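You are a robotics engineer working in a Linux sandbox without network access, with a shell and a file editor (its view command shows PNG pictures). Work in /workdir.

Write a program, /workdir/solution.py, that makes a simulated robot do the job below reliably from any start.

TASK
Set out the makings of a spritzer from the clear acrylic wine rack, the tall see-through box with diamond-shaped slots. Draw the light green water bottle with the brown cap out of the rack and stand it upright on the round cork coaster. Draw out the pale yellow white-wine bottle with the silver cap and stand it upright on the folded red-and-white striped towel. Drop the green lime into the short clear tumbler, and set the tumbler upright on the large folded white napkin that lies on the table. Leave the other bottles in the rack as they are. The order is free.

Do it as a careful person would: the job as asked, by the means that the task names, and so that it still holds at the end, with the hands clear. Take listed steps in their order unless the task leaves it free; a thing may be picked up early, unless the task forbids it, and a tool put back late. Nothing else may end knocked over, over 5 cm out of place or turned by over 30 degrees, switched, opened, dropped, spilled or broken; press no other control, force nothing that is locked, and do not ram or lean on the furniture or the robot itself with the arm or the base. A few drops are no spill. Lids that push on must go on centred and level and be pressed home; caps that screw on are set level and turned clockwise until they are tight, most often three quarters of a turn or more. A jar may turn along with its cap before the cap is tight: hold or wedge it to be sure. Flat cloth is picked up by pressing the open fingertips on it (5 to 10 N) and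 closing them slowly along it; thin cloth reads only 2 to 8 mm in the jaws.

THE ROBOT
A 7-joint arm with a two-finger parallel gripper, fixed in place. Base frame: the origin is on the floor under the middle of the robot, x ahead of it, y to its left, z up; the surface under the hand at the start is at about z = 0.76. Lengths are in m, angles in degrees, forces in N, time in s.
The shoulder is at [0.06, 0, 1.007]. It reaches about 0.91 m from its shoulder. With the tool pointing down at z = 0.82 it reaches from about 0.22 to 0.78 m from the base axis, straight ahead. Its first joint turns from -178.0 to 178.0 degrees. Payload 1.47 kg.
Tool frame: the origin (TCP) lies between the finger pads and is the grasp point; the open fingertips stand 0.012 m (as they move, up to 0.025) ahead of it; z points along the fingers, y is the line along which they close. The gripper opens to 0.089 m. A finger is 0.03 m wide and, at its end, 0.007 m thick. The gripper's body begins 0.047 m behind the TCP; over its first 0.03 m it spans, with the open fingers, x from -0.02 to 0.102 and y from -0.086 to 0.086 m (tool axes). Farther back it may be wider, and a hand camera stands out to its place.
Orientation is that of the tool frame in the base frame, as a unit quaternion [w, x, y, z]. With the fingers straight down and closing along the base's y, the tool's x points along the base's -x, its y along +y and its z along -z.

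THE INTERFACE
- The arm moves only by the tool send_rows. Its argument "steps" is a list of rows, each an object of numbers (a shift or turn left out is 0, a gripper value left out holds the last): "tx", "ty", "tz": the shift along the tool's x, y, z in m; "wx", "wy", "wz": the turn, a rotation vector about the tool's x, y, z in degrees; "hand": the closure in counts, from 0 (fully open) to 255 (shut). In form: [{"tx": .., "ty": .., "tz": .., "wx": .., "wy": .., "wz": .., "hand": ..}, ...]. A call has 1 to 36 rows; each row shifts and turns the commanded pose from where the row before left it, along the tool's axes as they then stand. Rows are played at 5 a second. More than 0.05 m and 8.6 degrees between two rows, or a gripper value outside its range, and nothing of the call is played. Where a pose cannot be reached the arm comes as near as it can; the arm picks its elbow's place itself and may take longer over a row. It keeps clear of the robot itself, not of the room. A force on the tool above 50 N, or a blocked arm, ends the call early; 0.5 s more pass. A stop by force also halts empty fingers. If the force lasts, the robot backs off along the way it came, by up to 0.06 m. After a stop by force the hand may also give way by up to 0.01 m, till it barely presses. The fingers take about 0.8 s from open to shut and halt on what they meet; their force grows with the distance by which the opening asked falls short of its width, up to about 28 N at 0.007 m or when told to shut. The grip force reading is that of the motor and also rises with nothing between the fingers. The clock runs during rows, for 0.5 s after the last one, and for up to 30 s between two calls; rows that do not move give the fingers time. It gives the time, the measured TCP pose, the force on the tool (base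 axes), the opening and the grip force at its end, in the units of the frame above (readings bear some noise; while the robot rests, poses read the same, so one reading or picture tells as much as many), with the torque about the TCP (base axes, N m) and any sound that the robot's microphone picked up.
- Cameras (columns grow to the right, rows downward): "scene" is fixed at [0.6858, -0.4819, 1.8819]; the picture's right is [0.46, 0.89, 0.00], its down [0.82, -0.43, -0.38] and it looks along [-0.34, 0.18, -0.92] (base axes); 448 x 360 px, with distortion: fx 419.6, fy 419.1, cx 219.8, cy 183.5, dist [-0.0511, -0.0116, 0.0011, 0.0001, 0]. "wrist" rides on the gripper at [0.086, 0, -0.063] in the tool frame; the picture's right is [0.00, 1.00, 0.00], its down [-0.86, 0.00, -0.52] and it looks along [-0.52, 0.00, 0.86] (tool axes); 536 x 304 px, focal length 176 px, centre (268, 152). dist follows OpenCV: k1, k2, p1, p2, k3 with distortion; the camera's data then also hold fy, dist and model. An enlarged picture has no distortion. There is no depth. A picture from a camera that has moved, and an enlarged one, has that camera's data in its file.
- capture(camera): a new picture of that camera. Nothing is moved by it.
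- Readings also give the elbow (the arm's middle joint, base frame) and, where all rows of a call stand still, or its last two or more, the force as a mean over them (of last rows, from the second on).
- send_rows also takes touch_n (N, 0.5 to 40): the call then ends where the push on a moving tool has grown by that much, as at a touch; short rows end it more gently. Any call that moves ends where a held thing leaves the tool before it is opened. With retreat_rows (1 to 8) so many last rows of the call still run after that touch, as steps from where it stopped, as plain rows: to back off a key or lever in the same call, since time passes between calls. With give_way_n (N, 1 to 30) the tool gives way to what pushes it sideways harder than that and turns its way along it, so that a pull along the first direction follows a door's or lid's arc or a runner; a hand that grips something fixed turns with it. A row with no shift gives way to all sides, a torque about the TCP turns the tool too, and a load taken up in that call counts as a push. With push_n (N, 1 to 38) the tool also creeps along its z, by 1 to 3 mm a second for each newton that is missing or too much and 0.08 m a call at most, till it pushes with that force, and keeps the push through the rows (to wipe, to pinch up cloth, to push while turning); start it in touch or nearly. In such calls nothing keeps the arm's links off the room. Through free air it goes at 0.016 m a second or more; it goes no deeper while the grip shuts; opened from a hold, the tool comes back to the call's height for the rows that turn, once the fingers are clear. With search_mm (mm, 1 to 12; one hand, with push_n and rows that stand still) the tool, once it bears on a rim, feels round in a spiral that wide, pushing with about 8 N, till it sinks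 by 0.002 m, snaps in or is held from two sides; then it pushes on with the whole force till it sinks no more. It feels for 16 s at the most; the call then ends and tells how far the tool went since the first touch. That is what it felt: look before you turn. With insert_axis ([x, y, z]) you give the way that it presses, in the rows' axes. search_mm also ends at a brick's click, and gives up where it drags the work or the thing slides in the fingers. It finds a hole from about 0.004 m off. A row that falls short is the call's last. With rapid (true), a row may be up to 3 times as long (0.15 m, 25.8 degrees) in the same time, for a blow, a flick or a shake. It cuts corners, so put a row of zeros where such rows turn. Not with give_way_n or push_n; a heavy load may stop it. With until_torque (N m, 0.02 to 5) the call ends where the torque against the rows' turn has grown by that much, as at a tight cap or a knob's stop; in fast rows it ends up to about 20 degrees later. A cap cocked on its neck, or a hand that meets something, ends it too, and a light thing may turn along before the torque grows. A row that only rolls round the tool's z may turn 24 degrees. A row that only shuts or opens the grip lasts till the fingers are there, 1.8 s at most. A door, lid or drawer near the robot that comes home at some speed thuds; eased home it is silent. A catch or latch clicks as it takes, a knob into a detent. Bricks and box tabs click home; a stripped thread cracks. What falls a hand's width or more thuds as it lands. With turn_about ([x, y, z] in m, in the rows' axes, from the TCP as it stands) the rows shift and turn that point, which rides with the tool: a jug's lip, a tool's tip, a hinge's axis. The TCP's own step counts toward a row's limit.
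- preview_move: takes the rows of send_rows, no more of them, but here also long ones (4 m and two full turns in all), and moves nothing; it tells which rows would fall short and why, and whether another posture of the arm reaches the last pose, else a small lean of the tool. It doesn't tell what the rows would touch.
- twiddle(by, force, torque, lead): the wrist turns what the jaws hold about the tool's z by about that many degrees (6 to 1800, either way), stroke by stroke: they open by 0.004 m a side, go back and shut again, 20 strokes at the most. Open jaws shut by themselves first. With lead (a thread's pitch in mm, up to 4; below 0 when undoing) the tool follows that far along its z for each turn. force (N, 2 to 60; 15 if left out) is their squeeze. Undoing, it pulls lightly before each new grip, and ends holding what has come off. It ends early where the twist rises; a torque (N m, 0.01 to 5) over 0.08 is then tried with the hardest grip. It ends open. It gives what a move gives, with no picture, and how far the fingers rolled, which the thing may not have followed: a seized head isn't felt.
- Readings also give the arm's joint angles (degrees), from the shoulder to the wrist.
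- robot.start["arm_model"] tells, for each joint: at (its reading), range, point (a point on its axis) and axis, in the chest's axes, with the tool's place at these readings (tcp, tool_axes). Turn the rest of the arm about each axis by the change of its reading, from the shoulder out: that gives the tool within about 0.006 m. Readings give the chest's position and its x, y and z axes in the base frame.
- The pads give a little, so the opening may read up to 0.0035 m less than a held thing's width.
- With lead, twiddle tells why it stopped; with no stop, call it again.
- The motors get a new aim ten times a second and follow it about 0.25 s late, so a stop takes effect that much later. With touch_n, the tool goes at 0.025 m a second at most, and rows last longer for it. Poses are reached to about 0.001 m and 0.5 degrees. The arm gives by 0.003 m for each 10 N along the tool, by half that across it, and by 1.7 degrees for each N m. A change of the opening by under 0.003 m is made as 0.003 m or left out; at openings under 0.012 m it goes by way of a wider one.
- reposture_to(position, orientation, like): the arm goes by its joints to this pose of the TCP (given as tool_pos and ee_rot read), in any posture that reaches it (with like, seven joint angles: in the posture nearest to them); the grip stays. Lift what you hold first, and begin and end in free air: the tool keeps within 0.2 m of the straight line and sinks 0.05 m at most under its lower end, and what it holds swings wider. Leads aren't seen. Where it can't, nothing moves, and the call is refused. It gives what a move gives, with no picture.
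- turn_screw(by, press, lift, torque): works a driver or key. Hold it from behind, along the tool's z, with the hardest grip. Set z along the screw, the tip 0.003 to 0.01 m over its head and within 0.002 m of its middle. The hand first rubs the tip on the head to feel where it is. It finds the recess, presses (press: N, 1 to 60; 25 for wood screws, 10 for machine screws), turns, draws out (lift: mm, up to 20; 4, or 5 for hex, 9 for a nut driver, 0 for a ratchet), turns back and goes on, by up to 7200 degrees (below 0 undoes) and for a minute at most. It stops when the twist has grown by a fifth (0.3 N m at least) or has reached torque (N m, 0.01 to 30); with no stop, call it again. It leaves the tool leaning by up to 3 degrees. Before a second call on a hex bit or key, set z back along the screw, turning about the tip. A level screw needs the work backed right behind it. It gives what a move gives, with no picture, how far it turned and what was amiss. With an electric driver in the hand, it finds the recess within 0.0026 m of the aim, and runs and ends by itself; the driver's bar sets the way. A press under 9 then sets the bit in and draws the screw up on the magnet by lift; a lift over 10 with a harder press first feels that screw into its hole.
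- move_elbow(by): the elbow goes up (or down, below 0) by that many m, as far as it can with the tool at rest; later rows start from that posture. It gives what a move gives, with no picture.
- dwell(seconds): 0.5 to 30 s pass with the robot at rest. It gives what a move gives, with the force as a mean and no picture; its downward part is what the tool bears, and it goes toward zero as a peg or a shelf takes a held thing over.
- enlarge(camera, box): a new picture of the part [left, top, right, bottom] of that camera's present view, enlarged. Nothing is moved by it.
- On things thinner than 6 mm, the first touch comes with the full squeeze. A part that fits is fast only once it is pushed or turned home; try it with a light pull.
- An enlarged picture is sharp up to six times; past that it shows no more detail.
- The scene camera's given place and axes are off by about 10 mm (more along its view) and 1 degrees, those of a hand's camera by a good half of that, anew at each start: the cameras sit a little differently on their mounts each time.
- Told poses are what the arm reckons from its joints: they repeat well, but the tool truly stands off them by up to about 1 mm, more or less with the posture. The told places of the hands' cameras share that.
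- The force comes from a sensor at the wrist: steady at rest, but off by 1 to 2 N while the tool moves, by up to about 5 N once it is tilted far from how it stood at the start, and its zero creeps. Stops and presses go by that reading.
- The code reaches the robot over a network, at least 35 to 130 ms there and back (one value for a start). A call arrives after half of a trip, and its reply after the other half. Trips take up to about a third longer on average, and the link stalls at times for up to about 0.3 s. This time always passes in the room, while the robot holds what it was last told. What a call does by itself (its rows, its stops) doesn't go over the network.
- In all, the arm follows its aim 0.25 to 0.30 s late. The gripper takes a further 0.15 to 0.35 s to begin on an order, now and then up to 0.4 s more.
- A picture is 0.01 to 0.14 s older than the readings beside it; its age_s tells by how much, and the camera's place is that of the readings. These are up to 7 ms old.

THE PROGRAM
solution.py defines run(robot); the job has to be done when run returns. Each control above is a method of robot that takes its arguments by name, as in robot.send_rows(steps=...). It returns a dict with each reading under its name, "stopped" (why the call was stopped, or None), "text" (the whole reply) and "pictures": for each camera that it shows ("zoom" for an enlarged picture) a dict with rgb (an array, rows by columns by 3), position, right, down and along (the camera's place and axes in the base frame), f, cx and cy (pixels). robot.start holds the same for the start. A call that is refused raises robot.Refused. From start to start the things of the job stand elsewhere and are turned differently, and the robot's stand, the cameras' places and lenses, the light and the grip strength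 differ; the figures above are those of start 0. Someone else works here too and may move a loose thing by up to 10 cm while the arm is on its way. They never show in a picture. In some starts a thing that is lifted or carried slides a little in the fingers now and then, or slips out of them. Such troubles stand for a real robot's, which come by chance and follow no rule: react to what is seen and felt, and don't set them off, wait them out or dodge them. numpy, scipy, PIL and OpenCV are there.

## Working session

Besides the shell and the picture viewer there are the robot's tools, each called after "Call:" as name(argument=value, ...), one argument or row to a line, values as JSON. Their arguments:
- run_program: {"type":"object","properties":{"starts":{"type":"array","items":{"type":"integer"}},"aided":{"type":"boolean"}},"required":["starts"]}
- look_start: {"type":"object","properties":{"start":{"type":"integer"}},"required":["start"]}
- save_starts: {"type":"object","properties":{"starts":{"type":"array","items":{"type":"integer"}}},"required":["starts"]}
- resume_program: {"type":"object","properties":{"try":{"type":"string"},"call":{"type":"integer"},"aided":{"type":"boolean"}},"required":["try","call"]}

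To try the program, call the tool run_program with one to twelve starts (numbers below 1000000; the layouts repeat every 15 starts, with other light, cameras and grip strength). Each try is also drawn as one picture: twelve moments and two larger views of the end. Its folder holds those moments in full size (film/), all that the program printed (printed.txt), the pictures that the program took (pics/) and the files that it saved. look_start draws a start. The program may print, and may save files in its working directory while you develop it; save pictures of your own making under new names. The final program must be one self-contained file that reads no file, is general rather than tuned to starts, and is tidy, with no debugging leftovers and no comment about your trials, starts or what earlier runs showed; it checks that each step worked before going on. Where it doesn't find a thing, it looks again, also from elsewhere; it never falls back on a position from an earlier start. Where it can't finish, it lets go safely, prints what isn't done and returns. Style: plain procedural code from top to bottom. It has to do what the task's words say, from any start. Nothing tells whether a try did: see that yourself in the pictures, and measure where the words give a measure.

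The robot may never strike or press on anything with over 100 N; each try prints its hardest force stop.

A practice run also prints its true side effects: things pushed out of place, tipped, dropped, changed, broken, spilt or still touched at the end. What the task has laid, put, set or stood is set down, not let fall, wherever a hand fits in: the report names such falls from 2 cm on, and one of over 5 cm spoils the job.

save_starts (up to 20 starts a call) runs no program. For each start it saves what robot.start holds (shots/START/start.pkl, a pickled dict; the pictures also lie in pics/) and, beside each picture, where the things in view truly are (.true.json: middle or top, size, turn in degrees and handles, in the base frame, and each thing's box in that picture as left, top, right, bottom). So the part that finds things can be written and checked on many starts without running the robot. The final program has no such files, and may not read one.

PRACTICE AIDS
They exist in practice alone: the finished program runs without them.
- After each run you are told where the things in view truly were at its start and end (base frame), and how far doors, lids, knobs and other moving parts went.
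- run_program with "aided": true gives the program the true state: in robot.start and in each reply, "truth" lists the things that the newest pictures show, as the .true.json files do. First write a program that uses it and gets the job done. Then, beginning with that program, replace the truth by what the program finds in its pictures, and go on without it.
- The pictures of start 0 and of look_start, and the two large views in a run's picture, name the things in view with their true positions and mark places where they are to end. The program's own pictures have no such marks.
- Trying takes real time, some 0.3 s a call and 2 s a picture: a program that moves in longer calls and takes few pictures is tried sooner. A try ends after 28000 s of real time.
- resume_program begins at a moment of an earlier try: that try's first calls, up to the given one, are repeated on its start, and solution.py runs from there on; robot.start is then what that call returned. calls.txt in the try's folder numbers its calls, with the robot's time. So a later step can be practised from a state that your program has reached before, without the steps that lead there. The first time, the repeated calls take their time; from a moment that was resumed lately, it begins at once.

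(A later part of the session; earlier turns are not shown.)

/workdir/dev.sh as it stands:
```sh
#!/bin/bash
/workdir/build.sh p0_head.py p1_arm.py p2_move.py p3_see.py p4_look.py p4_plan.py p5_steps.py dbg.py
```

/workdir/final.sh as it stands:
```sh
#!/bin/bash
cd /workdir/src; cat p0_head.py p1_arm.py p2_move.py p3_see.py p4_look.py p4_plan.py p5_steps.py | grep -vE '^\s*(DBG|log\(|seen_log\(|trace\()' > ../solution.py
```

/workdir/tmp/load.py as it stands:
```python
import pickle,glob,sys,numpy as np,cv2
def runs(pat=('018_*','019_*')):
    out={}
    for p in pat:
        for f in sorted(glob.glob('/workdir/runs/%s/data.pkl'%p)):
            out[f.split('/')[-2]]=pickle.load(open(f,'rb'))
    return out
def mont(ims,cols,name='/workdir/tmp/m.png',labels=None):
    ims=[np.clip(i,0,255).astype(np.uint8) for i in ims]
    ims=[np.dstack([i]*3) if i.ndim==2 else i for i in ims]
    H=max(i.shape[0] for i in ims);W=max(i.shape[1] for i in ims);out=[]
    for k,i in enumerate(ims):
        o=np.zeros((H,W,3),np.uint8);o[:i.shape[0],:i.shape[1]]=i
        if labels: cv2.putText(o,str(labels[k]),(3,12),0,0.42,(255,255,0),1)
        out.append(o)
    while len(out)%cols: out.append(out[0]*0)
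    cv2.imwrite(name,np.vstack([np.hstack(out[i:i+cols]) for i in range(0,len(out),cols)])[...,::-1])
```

Call:
run_program(
  starts=[1012,1013,1014,1015,1016,1017,1018,1019,1020,1021,1022,1023],
)

```text
start 1012: the program ran to its end; ended at 250 s after 108 calls; force stops 0; side effects: none; picture: runs/037_start1012/film.png
truly, at the start (base frame, m): mineral water bottle middle [0.648, -0.689, 1.128], turned 45.0 degrees; coaster middle [0.418, -0.593, 0.763], turned 55.0 degrees; lime middle [0.638, -0.208, 0.783], turned 104.0 degrees; tumbler middle [0.634, -0.058, 0.806], turned 24.0 degrees; folded napkin middle [0.332, -0.338, 0.763], turned -118.0 degrees; white wine bottle middle [0.758, -0.583, 1.128], turned 45.0 degrees; folded tea towel middle [0.267, -0.624, 0.768], turned -135.0 degrees
truly, at the end (base frame, m): mineral water bottle middle [0.42, -0.599, 0.906], turned 65.0 degrees; coaster middle [0.418, -0.593, 0.763], turned 55.0 degrees; lime middle [0.342, -0.338, 0.802], turned 92.0 degrees; tumbler middle [0.333, -0.338, 0.812], turned 23.0 degrees; folded napkin middle [0.332, -0.338, 0.763], turned -118.0 degrees; white wine bottle middle [0.27, -0.63, 0.923], turned -18.0 degrees; folded tea towel middle [0.267, -0.624, 0.766], turned -135.0 degrees

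start 1013: the program ran to its end; ended at 273 s after 111 calls; force stops 0; side effects: none; picture: runs/037_start1013/film.png
truly, at the start (base frame, m): mineral water bottle middle [0.613, -0.725, 1.128], turned 45.0 degrees; coaster middle [0.4, -0.69, 0.763], turned -93.0 degrees; lime middle [0.438, -0.273, 0.783], turned -25.0 degrees; tumbler middle [0.674, -0.118, 0.806], turned 116.0 degrees; folded napkin middle [0.296, -0.497, 0.763], turned -77.0 degrees; white wine bottle middle [0.722, -0.618, 1.128], turned 45.0 degrees; folded tea towel middle [0.231, -0.66, 0.772], turned -135.0 degrees; screw cap middle [0.518, -0.63, 1.127], turned 45.0 degrees; foil capsule middle [0.523, -0.635, 0.979], turned 45.0 degrees; screw cap middle [0.62, -0.516, 1.127], turned 45.0 degrees; screw cap middle [0.578, -0.583, 0.9], turned 45.0 degrees; wine glass middle [0.318, -0.827, 0.862], turned -135.0 degrees
truly, at the end (base frame, m): mineral water bottle middle [0.4, -0.695, 0.906], turned 87.0 degrees; coaster middle [0.401, -0.689, 0.763], turned -93.0 degrees; lime middle [0.303, -0.489, 0.803], turned -32.0 degrees; tumbler middle [0.298, -0.497, 0.812], turned 116.0 degrees; folded napkin middle [0.296, -0.497, 0.763], turned -77.0 degrees; white wine bottle middle [0.233, -0.665, 0.926], turned -71.0 degrees; folded tea towel middle [0.231, -0.659, 0.77], turned -135.0 degrees; screw cap middle [0.229, -0.67, 1.071], turned -71.0 degrees; screw cap middle [0.4, -0.695, 1.04], turned 87.0 degrees; foil capsule middle [0.523, -0.635, 0.979], turned 45.0 degrees; wine glass middle [0.318, -0.827, 0.862], turned -135.0 degrees; screw cap middle [0.578, -0.582, 0.9], turned 45.0 degrees; cocktail napkin middle [0.65, -0.765, 1.321], its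 own corners [[0.648, -0.692, 1.319], [0.646, -0.692, 1.32], [0.646, -0.694, 1.32], [0.649, -0.694, 1.321]], 26% lying open; black-labelled wine bottle middle [0.612, -0.724, 0.979], turned 45.0 degrees; marble board middle [0.692, -0.724, 1.312], turned -133.0 degrees; acrylic wine rack middle [0.702, -0.707, 1.072], turned -135.0 degrees

start 1014: the program ran to its end; ended at 242 s after 105 calls; force stops 0; side effects: none; picture: runs/037_start1014/film.png
truly, at the start (base frame, m): mineral water bottle middle [0.648, -0.619, 1.128], turned 45.0 degrees; coaster middle [0.241, -0.415, 0.763], turned -11.0 degrees; lime middle [0.656, -0.283, 0.783], turned -2.0 degrees; tumbler middle [0.688, -0.046, 0.806], turned 14.0 degrees; folded napkin middle [0.402, -0.172, 0.763], turned 95.0 degrees; white wine bottle middle [0.758, -0.512, 1.128], turned 45.0 degrees; folded tea towel middle [0.267, -0.554, 0.771], turned -135.0 degrees; screw cap middle [0.553, -0.524, 1.127], turned 45.0 degrees; foil capsule middle [0.559, -0.529, 0.979], turned 45.0 degrees; wine glass middle [0.354, -0.721, 0.862], turned -135.0 degrees
truly, at the end (base frame, m): mineral water bottle middle [0.237, -0.404, 0.906], turned 45.0 degrees; coaster middle [0.241, -0.414, 0.763], turned -12.0 degrees; lime middle [0.403, -0.171, 0.802], turned 32.0 degrees; tumbler middle [0.403, -0.172, 0.812], turned 34.0 degrees; folded napkin middle [0.402, -0.172, 0.763], turned 95.0 degrees; white wine bottle middle [0.278, -0.568, 0.925], turned -4.0 degrees; folded tea towel middle [0.267, -0.553, 0.769], turned -135.0 degrees; screw cap middle [0.237, -0.404, 1.04], turned 45.0 degrees

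start 1015: the program ran to its end; ended at 269 s after 107 calls; force stops 0; side effects: none; picture: runs/037_start1015/film.png
truly, at the start (base frame, m): mineral water bottle middle [0.896, 0.071, 1.128], turned 90.0 degrees; coaster middle [0.727, -0.058, 0.763], turned -33.0 degrees; lime middle [0.518, 0.528, 0.783], turned 171.0 degrees; tumbler middle [0.617, 0.276, 0.806], turned 36.0 degrees; folded napkin middle [0.4, 0.12, 0.763], turned -42.0 degrees; white wine bottle middle [0.898, 0.224, 1.128], turned 90.0 degrees; folded tea towel middle [0.58, -0.153, 0.768], turned -90.0 degrees; screw cap middle [0.762, 0.071, 1.127], turned 90.0 degrees; foil capsule middle [0.769, 0.071, 0.979], turned 90.0 degrees
truly, at the end (base frame, m): mineral water bottle middle [0.715, -0.055, 0.906], turned 71.0 degrees; coaster middle [0.729, -0.059, 0.763], turned -33.0 degrees; lime middle [0.397, 0.122, 0.802], turned 149.0 degrees; tumbler middle [0.4, 0.12, 0.812], turned -23.0 degrees; folded napkin middle [0.4, 0.12, 0.763], turned -42.0 degrees; white wine bottle middle [0.575, -0.152, 0.923], turned 85.0 degrees; folded tea towel middle [0.58, -0.153, 0.766], turned -90.0 degrees
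truly, parts that move: power and volume knob turns from 0 (shut) to 240 (open) degrees: 0 at the start, 0 to 0 on the way, 0 at the end

start 1016: the program ran to its end; ended at 238 s after 104 calls; force stops 0; side effects: none; picture: runs/037_start1016/film.png
truly, at the start (base frame, m): mineral water bottle middle [0.507, -0.69, 1.128], turned 45.0 degrees; coaster middle [0.207, -0.484, 0.763], turned 137.0 degrees; lime middle [0.624, -0.302, 0.783], turned 100.0 degrees; tumbler middle [0.375, -0.13, 0.806], turned 4.0 degrees; folded napkin middle [0.451, -0.359, 0.763], turned -88.0 degrees; white wine bottle middle [0.616, -0.583, 1.128], turned 45.0 degrees; folded tea towel middle [0.125, -0.624, 0.768], turned -135.0 degrees; screw cap middle [0.514, -0.48, 1.127], turned 45.0 degrees; screw cap middle [0.412, -0.595, 1.127], turned 45.0 degrees; foil capsule middle [0.417, -0.6, 0.979], turned 45.0 degrees; screw cap middle [0.472, -0.547, 0.9], turned 45.0 degrees
truly, at the end (base frame, m): mineral water bottle middle [0.202, -0.481, 0.906], turned 46.0 degrees; coaster middle [0.208, -0.486, 0.763], turned 137.0 degrees; lime middle [0.448, -0.354, 0.806], turned 88.0 degrees; tumbler middle [0.451, -0.359, 0.812], turned -16.0 degrees; folded napkin middle [0.451, -0.359, 0.763], turned -88.0 degrees; white wine bottle middle [0.126, -0.624, 0.923], turned -14.0 degrees; folded tea towel middle [0.125, -0.624, 0.766], turned -135.0 degrees; screw cap middle [0.202, -0.481, 1.04], turned 46.0 degrees; foil capsule middle [0.417, -0.6, 0.979], turned 45.0 degrees; screw cap middle [0.472, -0.547, 0.9], turned 45.0 degrees; cocktail napkin middle [0.628, -0.646, 1.321], its own corners [[0.626, -0.573, 1.319], [0.624, -0.574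, 1.32], [0.623, -0.575, 1.32], [0.626, -0.575, 1.321]], 26% lying open; acrylic wine rack middle [0.596, -0.671, 1.072], turned -135.0 degrees

start 1017: the program ran to its end; ended at 238 s after 107 calls; force stops 0; side effects: none; picture: runs/037_start1017/film.png
truly, at the start (base frame, m): mineral water bottle middle [0.507, -0.689, 1.128], turned 45.0 degrees; coaster middle [0.052, -0.539, 0.763], turned 153.0 degrees; lime middle [0.446, -0.308, 0.783], turned 95.0 degrees; tumbler middle [0.45, -0.064, 0.806], turned 40.0 degrees; folded napkin middle [0.198, -0.281, 0.763], turned -81.0 degrees; white wine bottle middle [0.616, -0.583, 1.128], turned 45.0 degrees; folded tea towel middle [0.126, -0.624, 0.772], turned -135.0 degrees; screw cap middle [0.514, -0.48, 1.127], turned 45.0 degrees; screw cap middle [0.412, -0.595, 1.127], turned 45.0 degrees; foil capsule middle [0.417, -0.6, 0.979], turned 45.0 degrees; screw cap middle [0.473, -0.547, 0.9], turned 45.0 degrees; bottle opener middle [0.76, -0.371, 1.247], turned -60.0 degrees; acrylic wine rack middle [0.597, -0.671, 1.072], turned -135.0 degrees
truly, at the end (base frame, m): mineral water bottle middle [0.043, -0.523, 0.906], turned 3.0 degrees; coaster middle [0.052, -0.539, 0.763], turned 154.0 degrees; lime middle [0.212, -0.279, 0.802], turned 103.0 degrees; tumbler middle [0.203, -0.279, 0.812], turned 62.0 degrees; folded napkin middle [0.198, -0.281, 0.763], turned -81.0 degrees; white wine bottle middle [0.134, -0.642, 0.925], turned -25.0 degrees; folded tea towel middle [0.126, -0.624, 0.769], turned -135.0 degrees; bottle opener middle [0.76, -0.371, 1.247], turned -60.0 degrees; foil capsule middle [0.417, -0.6, 0.979], turned 45.0 degrees; screw cap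 middle [0.472, -0.547, 0.9], turned 45.0 degrees

start 1018: the program ran to its end; ended at 239 s after 104 calls; force stops 0; side effects: none; picture: runs/037_start1018/film.png
truly, at the start (base frame, m): mineral water bottle middle [0.613, -0.654, 1.128], turned 45.0 degrees; coaster middle [0.455, -0.52, 0.763], turned 35.0 degrees; lime middle [0.754, -0.251, 0.783], turned -53.0 degrees; tumbler middle [0.515, -0.005, 0.806], turned -140.0 degrees; folded napkin middle [0.385, -0.24, 0.763], turned 21.0 degrees; white wine bottle middle [0.722, -0.548, 1.128], turned 45.0 degrees; folded tea towel middle [0.231, -0.589, 0.768], turned -135.0 degrees; screw cap middle [0.62, -0.445, 1.127], turned 45.0 degrees; screw cap middle [0.518, -0.559, 1.127], turned 45.0 degrees; screw cap middle [0.578, -0.512, 0.9], turned 45.0 degrees; foil capsule middle [0.523, -0.565, 0.979], turned 45.0 degrees; record brush middle [0.771, -0.134, 0.771], turned -143.0 degrees
truly, at the end (base frame, m): mineral water bottle middle [0.437, -0.52, 0.906], turned 104.0 degrees; coaster middle [0.456, -0.52, 0.763], turned 35.0 degrees; lime middle [0.384, -0.235, 0.805], turned -56.0 degrees; tumbler middle [0.388, -0.239, 0.812], turned -139.0 degrees; folded napkin middle [0.385, -0.24, 0.763], turned 21.0 degrees; white wine bottle middle [0.232, -0.583, 0.923], turned 3.0 degrees; folded tea towel middle [0.231, -0.589, 0.766], turned -135.0 degrees; screw cap middle [0.437, -0.52, 1.04], turned 104.0 degrees; bottle opener middle [0.866, -0.336, 1.247], turned -60.0 degrees

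start 1019: the program ran to its end; ended at 256 s after 109 calls; force stops 0; side effects: none; picture: runs/037_start1019/film.png
truly, at the start (base frame, m): mineral water bottle middle [0.613, -0.583, 1.128], turned 45.0 degrees; coaster middle [0.184, -0.376, 0.763], turned -47.0 degrees; lime middle [0.629, -0.076, 0.783], turned 157.0 degrees; tumbler middle [0.519, -0.027, 0.806], turned 121.0 degrees; folded napkin middle [0.331, -0.283, 0.763], turned 133.0 degrees; white wine bottle middle [0.722, -0.477, 1.128], turned 45.0 degrees; folded tea towel middle [0.232, -0.518, 0.768], turned -135.0 degrees
truly, at the end (base frame, m): mineral water bottle middle [0.179, -0.367, 0.906], turned 65.0 degrees; coaster middle [0.185, -0.377, 0.763], turned -47.0 degrees; lime middle [0.337, -0.284, 0.802], turned 80.0 degrees; tumbler middle [0.332, -0.283, 0.812], turned 81.0 degrees; folded napkin middle [0.331, -0.283, 0.763], turned 133.0 degrees; white wine bottle middle [0.232, -0.524, 0.923], turned 18.0 degrees; folded tea towel middle [0.232, -0.518, 0.766], turned -135.0 degrees; screw cap middle [0.179, -0.367, 1.04], turned 65.0 degrees; bottle opener middle [0.866, -0.265, 1.247], turned -60.0 degrees; foil capsule middle [0.523, -0.494, 0.979], turned 45.0 degrees; screw cap middle [0.578, -0.441, 0.9], turned 45.0 degrees
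truly, parts that move: power and volume knob turns from 0 (shut) to 240 (open) degrees: 0 at the start, 0 to 0 on the way, 0 at the end

start 1020: the program ran to its end; ended at 227 s after 105 calls; force stops 0; side effects: none; picture: runs/037_start1020/film.png
truly, at the start (base frame, m): mineral water bottle middle [0.613, -0.654, 1.128], turned 45.0 degrees; coaster middle [0.484, -0.302, 0.763], turned 50.0 degrees; lime middle [0.646, -0.335, 0.783], turned 84.0 degrees; tumbler middle [0.546, -0.106, 0.806], turned 64.0 degrees; folded napkin middle [0.248, -0.342, 0.763], turned 165.0 degrees; white wine bottle middle [0.722, -0.547, 1.128], turned 45.0 degrees; folded tea towel middle [0.232, -0.589, 0.768], turned -135.0 degrees; screw cap middle [0.62, -0.445, 1.127], turned 45.0 degrees; screw cap middle [0.518, -0.559, 1.127], turned 45.0 degrees; foil capsule middle [0.523, -0.565, 0.979], turned 45.0 degrees; screw cap middle [0.579, -0.512, 0.9], turned 45.0 degrees
truly, at the end (base frame, m): mineral water bottle middle [0.474, -0.295, 0.906], turned 45.0 degrees; coaster middle [0.485, -0.303, 0.763], turned 50.0 degrees; lime middle [0.253, -0.338, 0.804], turned 100.0 degrees; tumbler middle [0.249, -0.342, 0.812], turned 64.0 degrees; folded napkin middle [0.248, -0.342, 0.763], turned 165.0 degrees; white wine bottle middle [0.234, -0.588, 0.923], turned -3.0 degrees; folded tea towel middle [0.231, -0.589, 0.766], turned -135.0 degrees; screw cap middle [0.474, -0.295, 1.04], turned 45.0 degrees; bottle opener middle [0.866, -0.336, 1.247], turned -60.0 degrees

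start 1021: the program ran to its end; ended at 246 s after 104 calls; force stops 0; side effects: none; picture: runs/037_start1021/film.png
truly, at the start (base frame, m): mineral water bottle middle [0.613, -0.725, 1.128], turned 45.0 degrees; coaster middle [0.199, -0.44, 0.763], turned -27.0 degrees; lime middle [0.722, -0.319, 0.783], turned -72.0 degrees; tumbler middle [0.634, -0.423, 0.806], turned 25.0 degrees; folded napkin middle [0.401, -0.271, 0.763], turned 160.0 degrees; white wine bottle middle [0.722, -0.618, 1.128], turned 45.0 degrees; folded tea towel middle [0.232, -0.659, 0.768], turned -135.0 degrees
truly, at the end (base frame, m): mineral water bottle middle [0.196, -0.445, 0.906], turned 7.0 degrees; coaster middle [0.199, -0.44, 0.763], turned -27.0 degrees; lime middle [0.392, -0.272, 0.803], turned -62.0 degrees; tumbler middle [0.401, -0.272, 0.812], turned 25.0 degrees; folded napkin middle [0.401, -0.271, 0.763], turned 160.0 degrees; white wine bottle middle [0.232, -0.664, 0.923], turned -20.0 degrees; folded tea towel middle [0.231, -0.66, 0.766], turned -135.0 degrees; screw cap middle [0.196, -0.445, 1.04], turned 7.0 degrees; foil capsule middle [0.523, -0.635, 0.979], turned 45.0 degrees

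start 1022: the program ran to its end; ended at 240 s after 106 calls; force stops 0; side effects: none; picture: runs/037_start1022/film.png
truly, at the start (base frame, m): mineral water bottle middle [0.542, -0.654, 1.128], turned 45.0 degrees; coaster middle [0.377, -0.405, 0.763], turned -137.0 degrees; lime middle [0.58, -0.372, 0.783], turned -174.0 degrees; tumbler middle [0.387, -0.013, 0.806], turned 160.0 degrees; folded napkin middle [0.252, -0.235, 0.763], turned 138.0 degrees; white wine bottle middle [0.652, -0.547, 1.128], turned 45.0 degrees; folded tea towel middle [0.161, -0.589, 0.768], turned -135.0 degrees; screw cap middle [0.549, -0.445, 1.127], turned 45.0 degrees; screw cap middle [0.447, -0.559, 1.127], turned 45.0 degrees; foil capsule middle [0.453, -0.565, 0.979], turned 45.0 degrees; screw cap middle [0.508, -0.512, 0.9], turned 45.0 degrees
truly, at the end (base frame, m): mineral water bottle middle [0.374, -0.41, 0.906], turned 45.0 degrees; coaster middle [0.376, -0.406, 0.763], turned -137.0 degrees; lime middle [0.256, -0.24, 0.805], turned -132.0 degrees; tumbler middle [0.254, -0.233, 0.812], turned 140.0 degrees; folded napkin middle [0.252, -0.235, 0.763], turned 138.0 degrees; white wine bottle middle [0.163, -0.587, 0.923], turned -4.0 degrees; folded tea towel middle [0.161, -0.589, 0.766], turned -135.0 degrees; screw cap middle [0.374, -0.41, 1.04], turned 45.0 degrees; foil capsule middle [0.452, -0.564, 0.979], turned 45.0 degrees; screw cap middle [0.508, -0.512, 0.9], turned 45.0 degrees

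start 1023: the program ran to its end; ended at 236 s after 110 calls; force stops 0; side effects: none; picture: runs/037_start1023/film.png
truly, at the start (base frame, m): mineral water bottle middle [0.613, -0.654, 1.128], turned 45.0 degrees; coaster middle [0.4, -0.489, 0.763], turned 38.0 degrees; lime middle [0.68, -0.206, 0.783], turned -91.0 degrees; tumbler middle [0.573, -0.105, 0.806], turned -96.0 degrees; folded napkin middle [0.439, -0.25, 0.763], turned -113.0 degrees; white wine bottle middle [0.722, -0.547, 1.128], turned 45.0 degrees; folded tea towel middle [0.232, -0.589, 0.768], turned -135.0 degrees
truly, at the end (base frame, m): mineral water bottle middle [0.391, -0.477, 0.906], turned 43.0 degrees; coaster middle [0.401, -0.49, 0.763], turned 38.0 degrees; lime middle [0.438, -0.248, 0.802], turned -91.0 degrees; tumbler middle [0.44, -0.25, 0.812], turned -97.0 degrees; folded napkin middle [0.439, -0.25, 0.763], turned -113.0 degrees; white wine bottle middle [0.227, -0.594, 0.923], turned -1.0 degrees; folded tea towel middle [0.232, -0.589, 0.766], turned -135.0 degrees; screw cap middle [0.391, -0.477, 1.04], turned 43.0 degrees; bottle opener middle [0.866, -0.336, 1.247], turned -60.0 degrees
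```

```bash
cd /workdir; for d in runs/037_*; do echo "$d: $(cat $d/printed.txt)"; done; python3 - <<'E'
import numpy as np
from PIL import Image, ImageDraw
import glob
ds=sorted(glob.glob('runs/037_*'))
ims=[]
for d in ds:
    im=Image.open(sorted(glob.glob(d+'/film/*.png'))[-1]).convert('RGB')
    ImageDraw.Draw(im).text((5,5),d[-4:],fill=(255,255,0)); ims.append(im)
w,h=ims[0].size
M=Image.new('RGB',(w*4,h*3))
for i,im in enumerate(ims): M.paste(im,((i%4)*w,(i//4)*h))
M.save('tmp/end037.png');print(M.size)
E
```

```text
runs/037_start1012: 
runs/037_start1013: 
runs/037_start1014: 
runs/037_start1015: 
runs/037_start1016: 
runs/037_start1017: 
runs/037_start1018: 
runs/037_start1019: 
runs/037_start1020: 
runs/037_start1021: 
runs/037_start1022: 
runs/037_start1023: 
(2560, 1200)
```

View /workdir/tmp/end037.png

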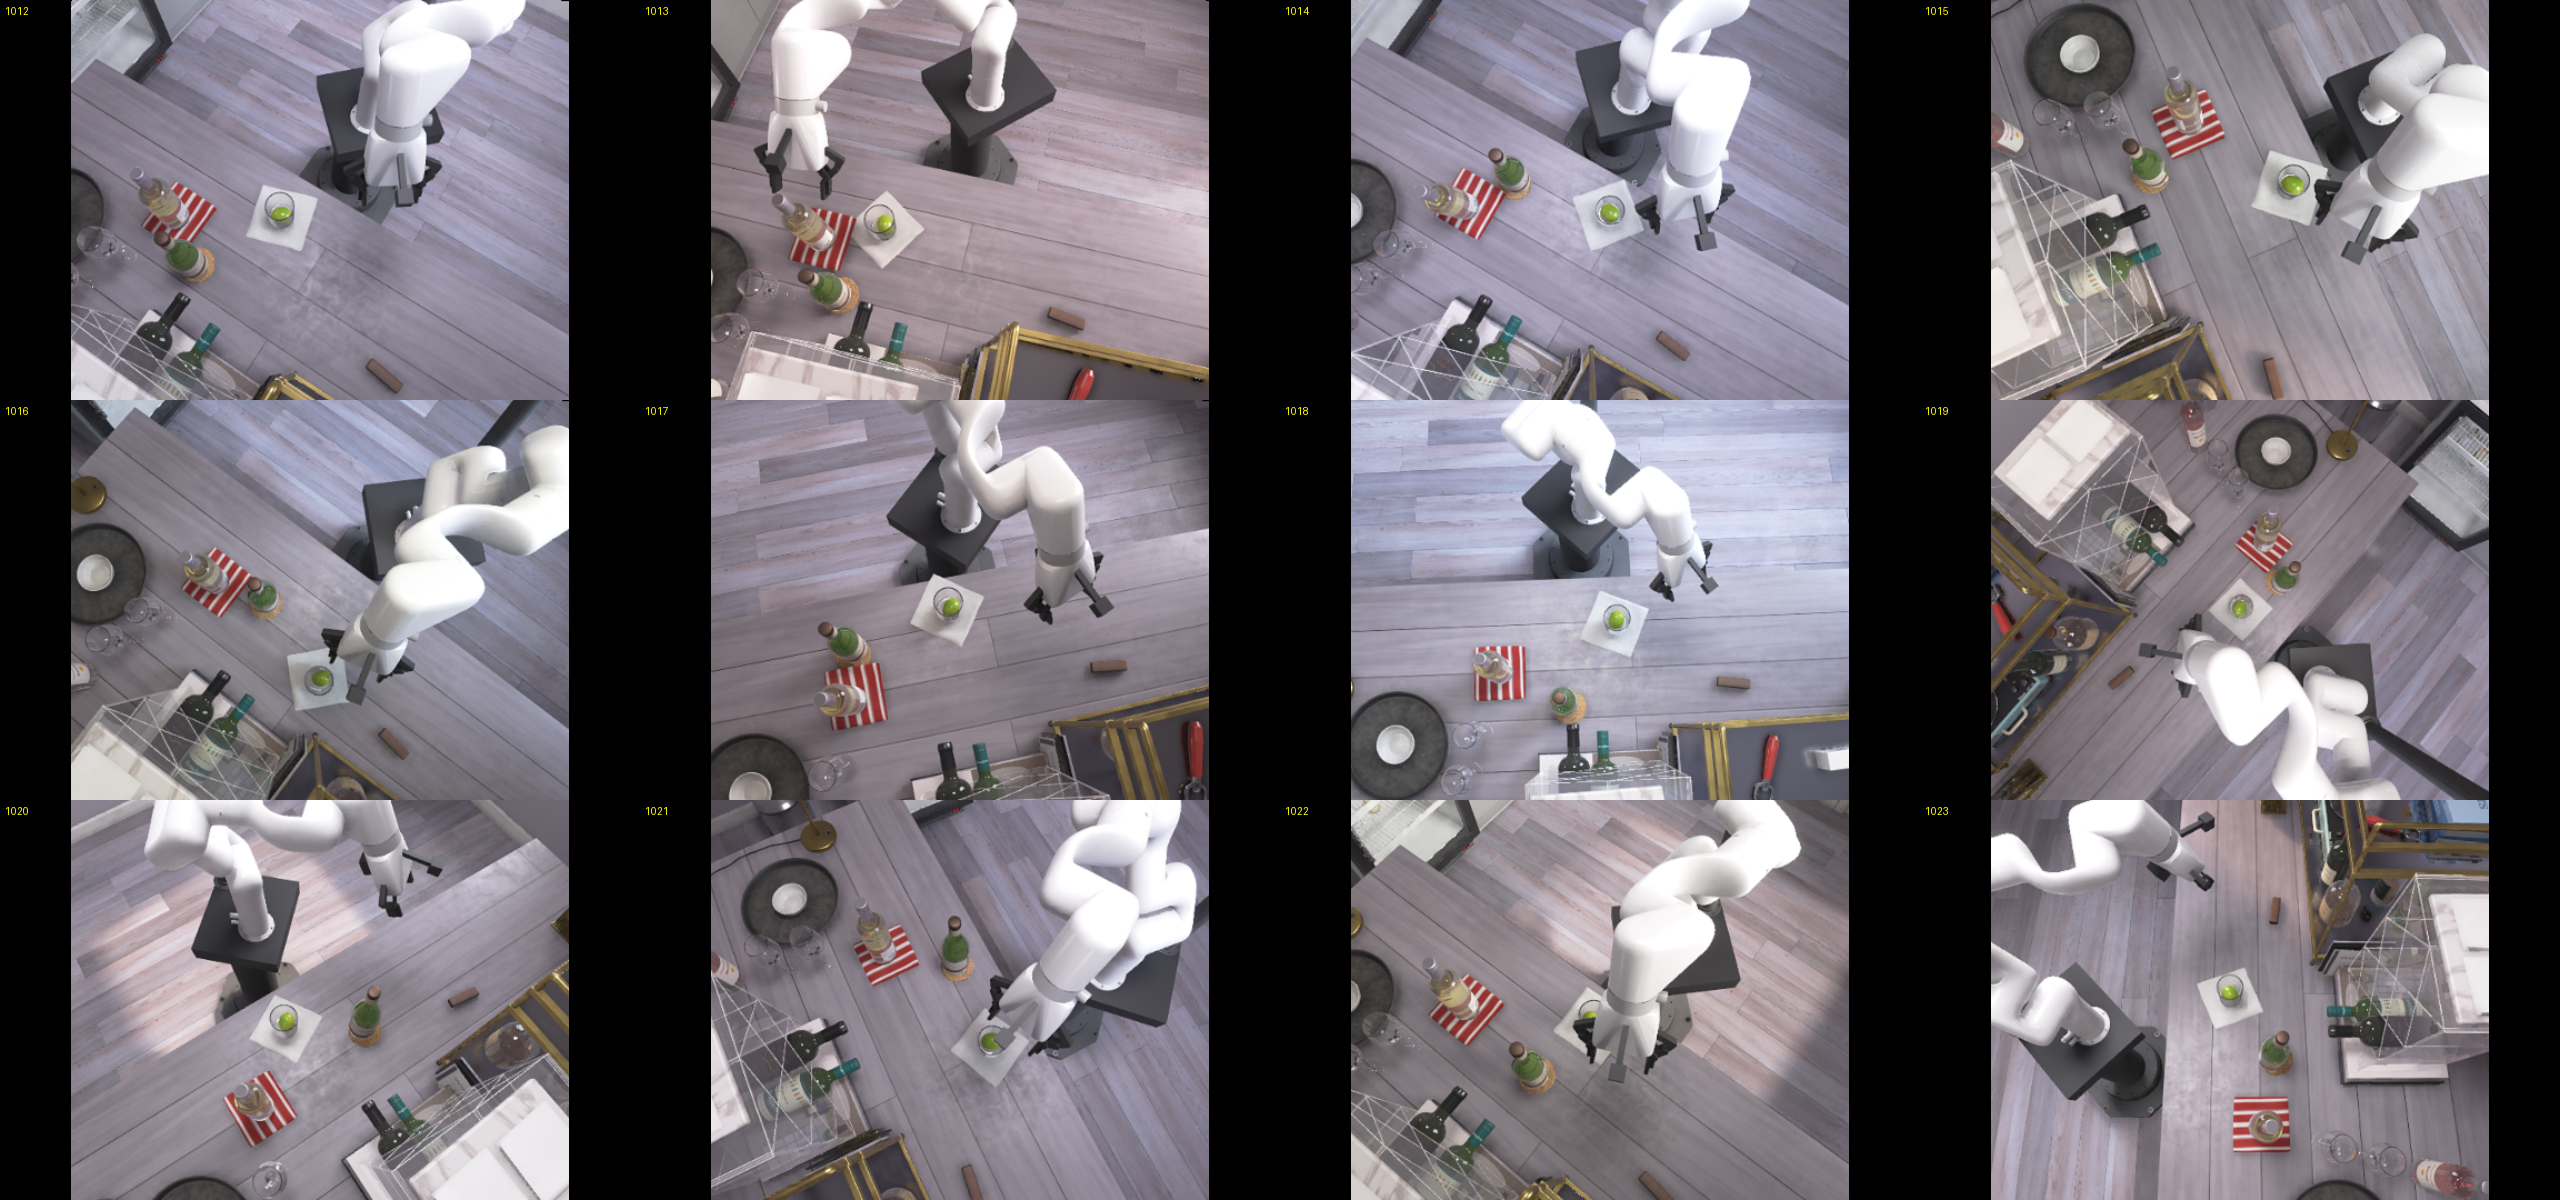

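```bash
cd /workdir && ./dev.sh && grep -nE '^\s*(DBG|log\(|seen_log\(|trace\()' solution.py | head -30; cat tmp/env.py
```

```text
61:DBG = {}
316:    trace(job, reply)
601:    DBG.update(scores=scores.max(0), grid=grid, field=field, sight=sight)
618:    DBG.update(scores=scores * allowed, grid=grid)
639:    DBG.update(res=np.median(np.abs(fit.fun)))
665:    DBG.update(scores=scores.max(0), grid=grid, prof=scores.max((1, 2)), field=field)
689:    DBG.update(scores=scores.max(0), grid=grid)
772:    seen_log(job, name, margin, found, pictures)
776:        seen_log(job, name, other, place, [])
847:        log('rack', score, yellow, water)
861:            seen_log(job, name, score - 0.4, found, pair)
876:    log('scene', [round(f[0],2) for f in fits.values()], np.array(shifts).round(3).tolist())
1140:    log('plan', name, '%.2f' % best[0], [i for i,g in enumerate(grips) if g is best[1]], 'promise %.2f' % max(promise), 'seed', job['seed'])
1254:        log('carry', grades, last, sight[::3], sight[last])
1379:    log(f"T {'<'.join(who)[:34]:34s} t={r['time']} p={p} dp={((p-job['pose'][0])*1000).round(1)} dr={e.round(1)} F={r['contact_force']} T={r['wrist_torque']} w={r['gripper_width']} g={r['gripper_force']} q={[round(a) for a in r['joint angles']]} {r['stopped'] or ''} {r.get('sound') or ''}")
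1394:    log(f"S {name[:7]:7s} {score+THINGS[name]['sure']:.2f} n={len(views)} pic={len(DATA)-1}",None if not found else found['at'].round(3),'' if t is None or not found else 'err %s'%((found['at']-t)@job['rack'][1]*1000).round(0))
import sys,os
sys.path.insert(0,'/workdir/tmp')
from load import *
_src=''.join(open('/workdir/src/'+f).read() for f in ('p0_head.py','p1_arm.py','p2_move.py','p3_see.py','p4_look.py','p4_plan.py','p5_steps.py'))
open('/tmp/_all.py','w').write(_src)
exec(compile(_src,'/tmp/_all.py','exec'))
np.set_printoptions(precision=3,suppress=True,linewidth=200)
def log(*a): pass
def trace(*a): pass
LAST={}
def seen_log(job,name,score,found,views): LAST.update(score=score,found=found)
TN={'tumbler':'tumbler','lime':'lime',WINE:'white wine bottle',WATER:'mineral water bottle','napkin':'folded napkin','towel':'folded tea towel','coaster':'coaster'}
def setpose(job,d):
    x,y,z,w=Rotation.from_matrix(d['pose'][1]).as_quat()
    job['reply']={'tool_pos':d['pose'][0],'ee_rot':[w,x,y,z],'gripper_width':d['w']};job['pose']=d['pose'];job['held']=d['held']
def truth(d,name):
    t=d['truth'][TN[name]];c=np.array(t['centre'])
    if name in BOTTLES:
        l=0.1535 if name==WINE else 0.144
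        if t['tilt']>45:
            into=heading(rad(t['yaw']-90)); return {'at':c-into*l-UP*0.002,'along':into}
        return {'at':c+UP*l,'along':-UP}
    return {'at':np.r_[c[:2],t['foot_top_z'][0] if name=='tumbler' else TABLE],'angle':rad(t['yaw'])}
def set_truth(job,d):
    job['seen']={n:truth(d,n) for n in TN if TN[n] in d['truth']}
def second(at,r=0.03):
    s=DBG['scores'];g=DBG['grid'];return s[np.linalg.norm((g-at)[...,:2],axis=-1)>r].max()
def old_runs():
    R=runs()
    for D in R.values():
        for d in D: d['pic'].setdefault('tool',d['pose'])
    return R
def old_job(k): return pickle.load(open('/workdir/tmp/cal_%s.pkl'%k,'rb'))
def data(run): return pickle.load(open('/workdir/runs/%s/data.pkl'%run,'rb'))
def job_at(D,i):
    import copy
    j=copy.deepcopy(D[i]['job']);j['reply']=D[i]['reply'];return j
def show(run,idx,cols=3):
    D=data(run);ims=[]
    for i in idx:
        im=D[i]['pic']['rgb'].copy();j=job_at(D,i)
        if 'table colour' in j:
            v=read(j,D[i]['pic']);im[cv2.Canny(np.uint8((v['clear']>0.5)*255),50,100)>0]=(255,255,0)
        ims.append(im)
    mont(ims,cols,labels=['%d %s'%(i,D[i]['tag']) for i in idx])
```

Call:
run_program(
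  starts=[1011,1014,1015,1017,1018,1019,1020,1023],
  aided=true,
)

```text
start 1011: the program ran to its end; ended at 230 s after 105 calls; force stops 0; side effects: none; picture: runs/038_start1011/film.png
truly, at the start (base frame, m): mineral water bottle middle [0.683, -0.654, 1.128], turned 45.0 degrees; coaster middle [0.504, -0.535, 0.763], turned -160.0 degrees; lime middle [0.746, -0.227, 0.783], turned -80.0 degrees; tumbler middle [0.565, -0.091, 0.806], turned -84.0 degrees; folded napkin middle [0.389, -0.211, 0.763], turned 2.0 degrees; white wine bottle middle [0.793, -0.547, 1.128], turned 45.0 degrees; folded tea towel middle [0.302, -0.589, 0.768], turned -135.0 degrees
truly, at the end (base frame, m): mineral water bottle middle [0.503, -0.533, 0.906], turned 126.0 degrees; coaster middle [0.504, -0.535, 0.763], turned -160.0 degrees; lime middle [0.384, -0.211, 0.802], turned -67.0 degrees; tumbler middle [0.391, -0.21, 0.812], turned -64.0 degrees; folded napkin middle [0.389, -0.211, 0.763], turned 2.0 degrees; white wine bottle middle [0.297, -0.59, 0.923], turned 0.0 degrees; folded tea towel middle [0.302, -0.589, 0.766], turned -135.0 degrees; screw cap middle [0.503, -0.533, 1.04], turned 126.0 degrees

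start 1014: the program ran to its end; ended at 254 s after 112 calls; force stops 0; side effects: none; picture: runs/038_start1014/film.png
truly, at the start (base frame, m): mineral water bottle middle [0.648, -0.619, 1.128], turned 45.0 degrees; coaster middle [0.241, -0.415, 0.763], turned -11.0 degrees; lime middle [0.656, -0.283, 0.783], turned -2.0 degrees; tumbler middle [0.688, -0.046, 0.806], turned 14.0 degrees; folded napkin middle [0.402, -0.172, 0.763], turned 95.0 degrees; white wine bottle middle [0.758, -0.512, 1.128], turned 45.0 degrees; folded tea towel middle [0.267, -0.554, 0.771], turned -135.0 degrees; screw cap middle [0.553, -0.524, 1.127], turned 45.0 degrees; foil capsule middle [0.559, -0.529, 0.979], turned 45.0 degrees; wine glass middle [0.354, -0.721, 0.862], turned -135.0 degrees
truly, at the end (base frame, m): mineral water bottle middle [0.234, -0.398, 0.906], turned 44.0 degrees; coaster middle [0.242, -0.415, 0.763], turned -12.0 degrees; lime middle [0.397, -0.166, 0.803], turned 35.0 degrees; tumbler middle [0.402, -0.174, 0.812], turned 43.0 degrees; folded napkin middle [0.402, -0.172, 0.763], turned 95.0 degrees; white wine bottle middle [0.271, -0.567, 0.925], turned -4.0 degrees; folded tea towel middle [0.268, -0.553, 0.769], turned -135.0 degrees; screw cap middle [0.234, -0.398, 1.04], turned 44.0 degrees

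start 1015: the program ran to its end; ended at 252 s after 107 calls; force stops 0; side effects: none; picture: runs/038_start1015/film.png
truly, at the start (base frame, m): mineral water bottle middle [0.896, 0.071, 1.128], turned 90.0 degrees; coaster middle [0.727, -0.058, 0.763], turned -33.0 degrees; lime middle [0.518, 0.528, 0.783], turned 171.0 degrees; tumbler middle [0.617, 0.276, 0.806], turned 36.0 degrees; folded napkin middle [0.4, 0.12, 0.763], turned -42.0 degrees; white wine bottle middle [0.898, 0.224, 1.128], turned 90.0 degrees; folded tea towel middle [0.58, -0.153, 0.768], turned -90.0 degrees; screw cap middle [0.762, 0.071, 1.127], turned 90.0 degrees; foil capsule middle [0.769, 0.071, 0.979], turned 90.0 degrees
truly, at the end (base frame, m): mineral water bottle middle [0.724, -0.064, 0.906], turned 110.0 degrees; coaster middle [0.729, -0.057, 0.763], turned -32.0 degrees; lime middle [0.395, 0.115, 0.802], turned 157.0 degrees; tumbler middle [0.4, 0.119, 0.812], turned -24.0 degrees; folded napkin middle [0.4, 0.12, 0.763], turned -42.0 degrees; white wine bottle middle [0.572, -0.151, 0.923], turned 90.0 degrees; folded tea towel middle [0.58, -0.153, 0.766], turned -90.0 degrees

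start 1017: the program ran to its end; ended at 235 s after 111 calls; force stops 0; side effects: none; picture: runs/038_start1017/film.png
truly, at the start (base frame, m): mineral water bottle middle [0.507, -0.689, 1.128], turned 45.0 degrees; coaster middle [0.052, -0.539, 0.763], turned 153.0 degrees; lime middle [0.446, -0.308, 0.783], turned 95.0 degrees; tumbler middle [0.45, -0.064, 0.806], turned 40.0 degrees; folded napkin middle [0.198, -0.281, 0.763], turned -81.0 degrees; white wine bottle middle [0.616, -0.583, 1.128], turned 45.0 degrees; folded tea towel middle [0.126, -0.624, 0.772], turned -135.0 degrees; screw cap middle [0.514, -0.48, 1.127], turned 45.0 degrees; screw cap middle [0.412, -0.595, 1.127], turned 45.0 degrees; foil capsule middle [0.417, -0.6, 0.979], turned 45.0 degrees; screw cap middle [0.473, -0.547, 0.9], turned 45.0 degrees; bottle opener middle [0.76, -0.371, 1.247], turned -60.0 degrees; acrylic wine rack middle [0.597, -0.671, 1.072], turned -135.0 degrees
truly, at the end (base frame, m): mineral water bottle middle [0.048, -0.531, 0.906], turned 6.0 degrees; coaster middle [0.052, -0.539, 0.763], turned 153.0 degrees; lime middle [0.207, -0.279, 0.802], turned 104.0 degrees; tumbler middle [0.198, -0.281, 0.812], turned -17.0 degrees; folded napkin middle [0.198, -0.281, 0.763], turned -81.0 degrees; white wine bottle middle [0.142, -0.646, 0.925], turned -19.0 degrees; folded tea towel middle [0.126, -0.624, 0.769], turned -135.0 degrees; bottle opener middle [0.76, -0.371, 1.247], turned -60.0 degrees; foil capsule middle [0.417, -0.6, 0.979], turned 45.0 degrees; screw cap middle [0.472, -0.547, 0.9], turned 45.0 degrees

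start 1018: the program ran to its end; ended at 235 s after 101 calls; force stops 0; side effects: none; picture: runs/038_start1018/film.png
truly, at the start (base frame, m): mineral water bottle middle [0.613, -0.654, 1.128], turned 45.0 degrees; coaster middle [0.455, -0.52, 0.763], turned 35.0 degrees; lime middle [0.754, -0.251, 0.783], turned -53.0 degrees; tumbler middle [0.515, -0.005, 0.806], turned -140.0 degrees; folded napkin middle [0.385, -0.24, 0.763], turned 21.0 degrees; white wine bottle middle [0.722, -0.548, 1.128], turned 45.0 degrees; folded tea towel middle [0.231, -0.589, 0.768], turned -135.0 degrees; screw cap middle [0.62, -0.445, 1.127], turned 45.0 degrees; screw cap middle [0.518, -0.559, 1.127], turned 45.0 degrees; screw cap middle [0.578, -0.512, 0.9], turned 45.0 degrees; foil capsule middle [0.523, -0.565, 0.979], turned 45.0 degrees; record brush middle [0.771, -0.134, 0.771], turned -143.0 degrees
truly, at the end (base frame, m): mineral water bottle middle [0.45, -0.518, 0.906], turned 146.0 degrees; coaster middle [0.456, -0.52, 0.763], turned 35.0 degrees; lime middle [0.383, -0.236, 0.805], turned -54.0 degrees; tumbler middle [0.387, -0.24, 0.812], turned -140.0 degrees; folded napkin middle [0.385, -0.24, 0.763], turned 21.0 degrees; white wine bottle middle [0.234, -0.584, 0.923], turned 3.0 degrees; folded tea towel middle [0.231, -0.589, 0.766], turned -135.0 degrees; screw cap middle [0.449, -0.518, 1.04], turned 146.0 degrees; bottle opener middle [0.866, -0.336, 1.247], turned -60.0 degrees

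start 1019: the program ran to its end; ended at 231 s after 103 calls; force stops 0; side effects: none; picture: runs/038_start1019/film.png
truly, at the start (base frame, m): mineral water bottle middle [0.613, -0.583, 1.128], turned 45.0 degrees; coaster middle [0.184, -0.376, 0.763], turned -47.0 degrees; lime middle [0.629, -0.076, 0.783], turned 157.0 degrees; tumbler middle [0.519, -0.027, 0.806], turned 121.0 degrees; folded napkin middle [0.331, -0.283, 0.763], turned 133.0 degrees; white wine bottle middle [0.722, -0.477, 1.128], turned 45.0 degrees; folded tea towel middle [0.232, -0.518, 0.768], turned -135.0 degrees
truly, at the end (base frame, m): mineral water bottle middle [0.183, -0.379, 0.906], turned 45.0 degrees; coaster middle [0.184, -0.377, 0.763], turned -47.0 degrees; lime middle [0.343, -0.289, 0.802], turned 76.0 degrees; tumbler middle [0.337, -0.288, 0.812], turned 121.0 degrees; folded napkin middle [0.331, -0.283, 0.763], turned 133.0 degrees; white wine bottle middle [0.233, -0.527, 0.923], turned -59.0 degrees; folded tea towel middle [0.232, -0.518, 0.766], turned -135.0 degrees; screw cap middle [0.183, -0.379, 1.04], turned 45.0 degrees; foil capsule middle [0.523, -0.494, 0.979], turned 45.0 degrees; bottle opener middle [0.866, -0.265, 1.247], turned -60.0 degrees; screw cap middle [0.578, -0.441, 0.9], turned 45.0 degrees
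truly, parts that move: power and volume knob turns from 0 (shut) to 240 (open) degrees: 0 at the start, 0 to 0 on the way, 0 at the end

start 1020: the program ran to its end; ended at 230 s after 104 calls; force stops 0; side effects: none; picture: runs/038_start1020/film.png
truly, at the start (base frame, m): mineral water bottle middle [0.613, -0.654, 1.128], turned 45.0 degrees; coaster middle [0.484, -0.302, 0.763], turned 50.0 degrees; lime middle [0.646, -0.335, 0.783], turned 84.0 degrees; tumbler middle [0.546, -0.106, 0.806], turned 64.0 degrees; folded napkin middle [0.248, -0.342, 0.763], turned 165.0 degrees; white wine bottle middle [0.722, -0.547, 1.128], turned 45.0 degrees; folded tea towel middle [0.232, -0.589, 0.768], turned -135.0 degrees; screw cap middle [0.62, -0.445, 1.127], turned 45.0 degrees; screw cap middle [0.518, -0.559, 1.127], turned 45.0 degrees; foil capsule middle [0.523, -0.565, 0.979], turned 45.0 degrees; screw cap middle [0.579, -0.512, 0.9], turned 45.0 degrees
truly, at the end (base frame, m): mineral water bottle middle [0.489, -0.3, 0.906], turned 45.0 degrees; coaster middle [0.485, -0.301, 0.763], turned 50.0 degrees; lime middle [0.254, -0.338, 0.803], turned 100.0 degrees; tumbler middle [0.249, -0.341, 0.812], turned 64.0 degrees; folded napkin middle [0.248, -0.342, 0.763], turned 165.0 degrees; white wine bottle middle [0.237, -0.588, 0.923], turned -1.0 degrees; folded tea towel middle [0.231, -0.589, 0.766], turned -135.0 degrees; screw cap middle [0.489, -0.3, 1.04], turned 45.0 degrees; bottle opener middle [0.866, -0.336, 1.247], turned -60.0 degrees

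start 1023: the program ran to its end; ended at 233 s after 104 calls; force stops 0; side effects: none; picture: runs/038_start1023/film.png
truly, at the start (base frame, m): mineral water bottle middle [0.613, -0.654, 1.128], turned 45.0 degrees; coaster middle [0.4, -0.489, 0.763], turned 38.0 degrees; lime middle [0.68, -0.206, 0.783], turned -91.0 degrees; tumbler middle [0.573, -0.105, 0.806], turned -96.0 degrees; folded napkin middle [0.439, -0.25, 0.763], turned -113.0 degrees; white wine bottle middle [0.722, -0.547, 1.128], turned 45.0 degrees; folded tea towel middle [0.232, -0.589, 0.768], turned -135.0 degrees
truly, at the end (base frame, m): mineral water bottle middle [0.404, -0.486, 0.906], turned 45.0 degrees; coaster middle [0.401, -0.487, 0.763], turned 38.0 degrees; lime middle [0.438, -0.246, 0.802], turned -91.0 degrees; tumbler middle [0.44, -0.25, 0.812], turned -97.0 degrees; folded napkin middle [0.439, -0.25, 0.763], turned -113.0 degrees; white wine bottle middle [0.232, -0.593, 0.923], turned -1.0 degrees; folded tea towel middle [0.232, -0.589, 0.766], turned -135.0 degrees; screw cap middle [0.404, -0.486, 1.04], turned 45.0 degrees; bottle opener middle [0.866, -0.336, 1.247], turned -60.0 degrees
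```

```bash
cd /workdir && ./final.sh && md5sum solution.py && cd tmp && python3 b6.py 038; for s in 1011 1020 1023; do python3 - <<E
import json,glob
for r in ('036','037','038'):
    for d in glob.glob('/workdir/runs/%s_start$s'%r):
        j=json.load(open(d+'/pics/000_wrist.json'));k=json.load(open(d+'/pics/000_scene.json'))
        print(d[-14:],j['position'],j['along'],j['f'],k['position'])
E
done
```

```text
0239c66a894d3603088d69d5c7c2ffe1  solution.py
8_start1011 whi side +1 slant 33 yawerr +0.3 hang  +4  -2 | aim  -7  +4 land  +2  -4 off  5 || wat side -1 slant 33 yawerr -0.3 hang  +4  -0 | aim  -5  +1 land  +3  -1 off  2
8_start1014 whi side +1 slant 33 yawerr -0.8 hang  +4  -0 | aim  -0 +12 land  +3  +1 off 14 || wat side +1 slant 38 yawerr -0.8 hang  +4  -3 | aim  +3 -11 land  +3  -7 off 19
8_start1015 whi side +1 slant 33 yawerr +0.6 hang  +4  -1 | aim  +1  -2 land  +2  -6 off  8 || wat side -1 slant 33 yawerr -0.6 hang  +4  -3 | aim  +2  -1 land  +3  -6 off  9
8_start1017 whi side +1 slant 33 yawerr +0.6 hang  +3  -2 | aim +15 +17 land  +7  +1 off 28 || wat side +1 slant 33 yawerr +0.6 hang  +7  -0 | aim  -9  -8 land  +6  -0 off  9
8_start1018 whi side +1 slant 33 yawerr +0.5 hang  +0  -2 | aim  +3  -1 land  +0  -4 off  6 || wat side -1 slant 38 yawerr -0.5 hang  +4  -1 | aim -13  -1 land  +7  -1 off  6
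8_start1019 whi side +1 slant 33 yawerr -0.3 hang  +3  +0 | aim  +2  +2 land  +6  +2 off  9 || wat side -1 slant 38 yawerr +0.3 hang  +7  +1 | aim  -2  +1 land  +4  -0 off  2
8_start1020 whi side +1 slant 33 yawerr +0.1 hang  +2  -0 | aim  +4  -1 land  +2  +0 off  6 || wat side +1 slant 33 yawerr +0.1 hang  +6  -0 | aim  -1  +3 land  +5  -1 off  4
8_start1023 whi side +1 slant 33 yawerr -0.3 hang  +5  -0 | aim  -5  +4 land  +5  -0 off  4 || wat side -1 slant 38 yawerr +0.3 hang  -8  -4 | aim  +2  +1 land  -5  +0 off  3
/036_start1011 [0.3625, 0.0533, 1.1377] [0.5177, -0.0002, -0.8556] 175.9 [0.8248, -0.4301, 1.8575]
/038_start1011 [0.3625, 0.0533, 1.1377] [0.5177, -0.0002, -0.8556] 175.9 [0.8248, -0.4301, 1.8575]
/037_start1020 [0.282, -0.2951, 1.1986] [0.518, -0.0006, -0.8554] 175.9 [0.409, -0.6552, 1.8853]
/038_start1020 [0.282, -0.2951, 1.1986] [0.518, -0.0006, -0.8554] 175.9 [0.409, -0.6552, 1.8853]
/037_start1023 [0.3001, -0.0449, 1.1848] [0.5153, 0.0046, -0.857] 175.9 [0.1725, -0.5262, 1.8612]
/038_start1023 [0.3001, -0.0449, 1.1848] [0.5153, 0.0046, -0.857] 175.9 [0.1725, -0.5262, 1.8612]
```

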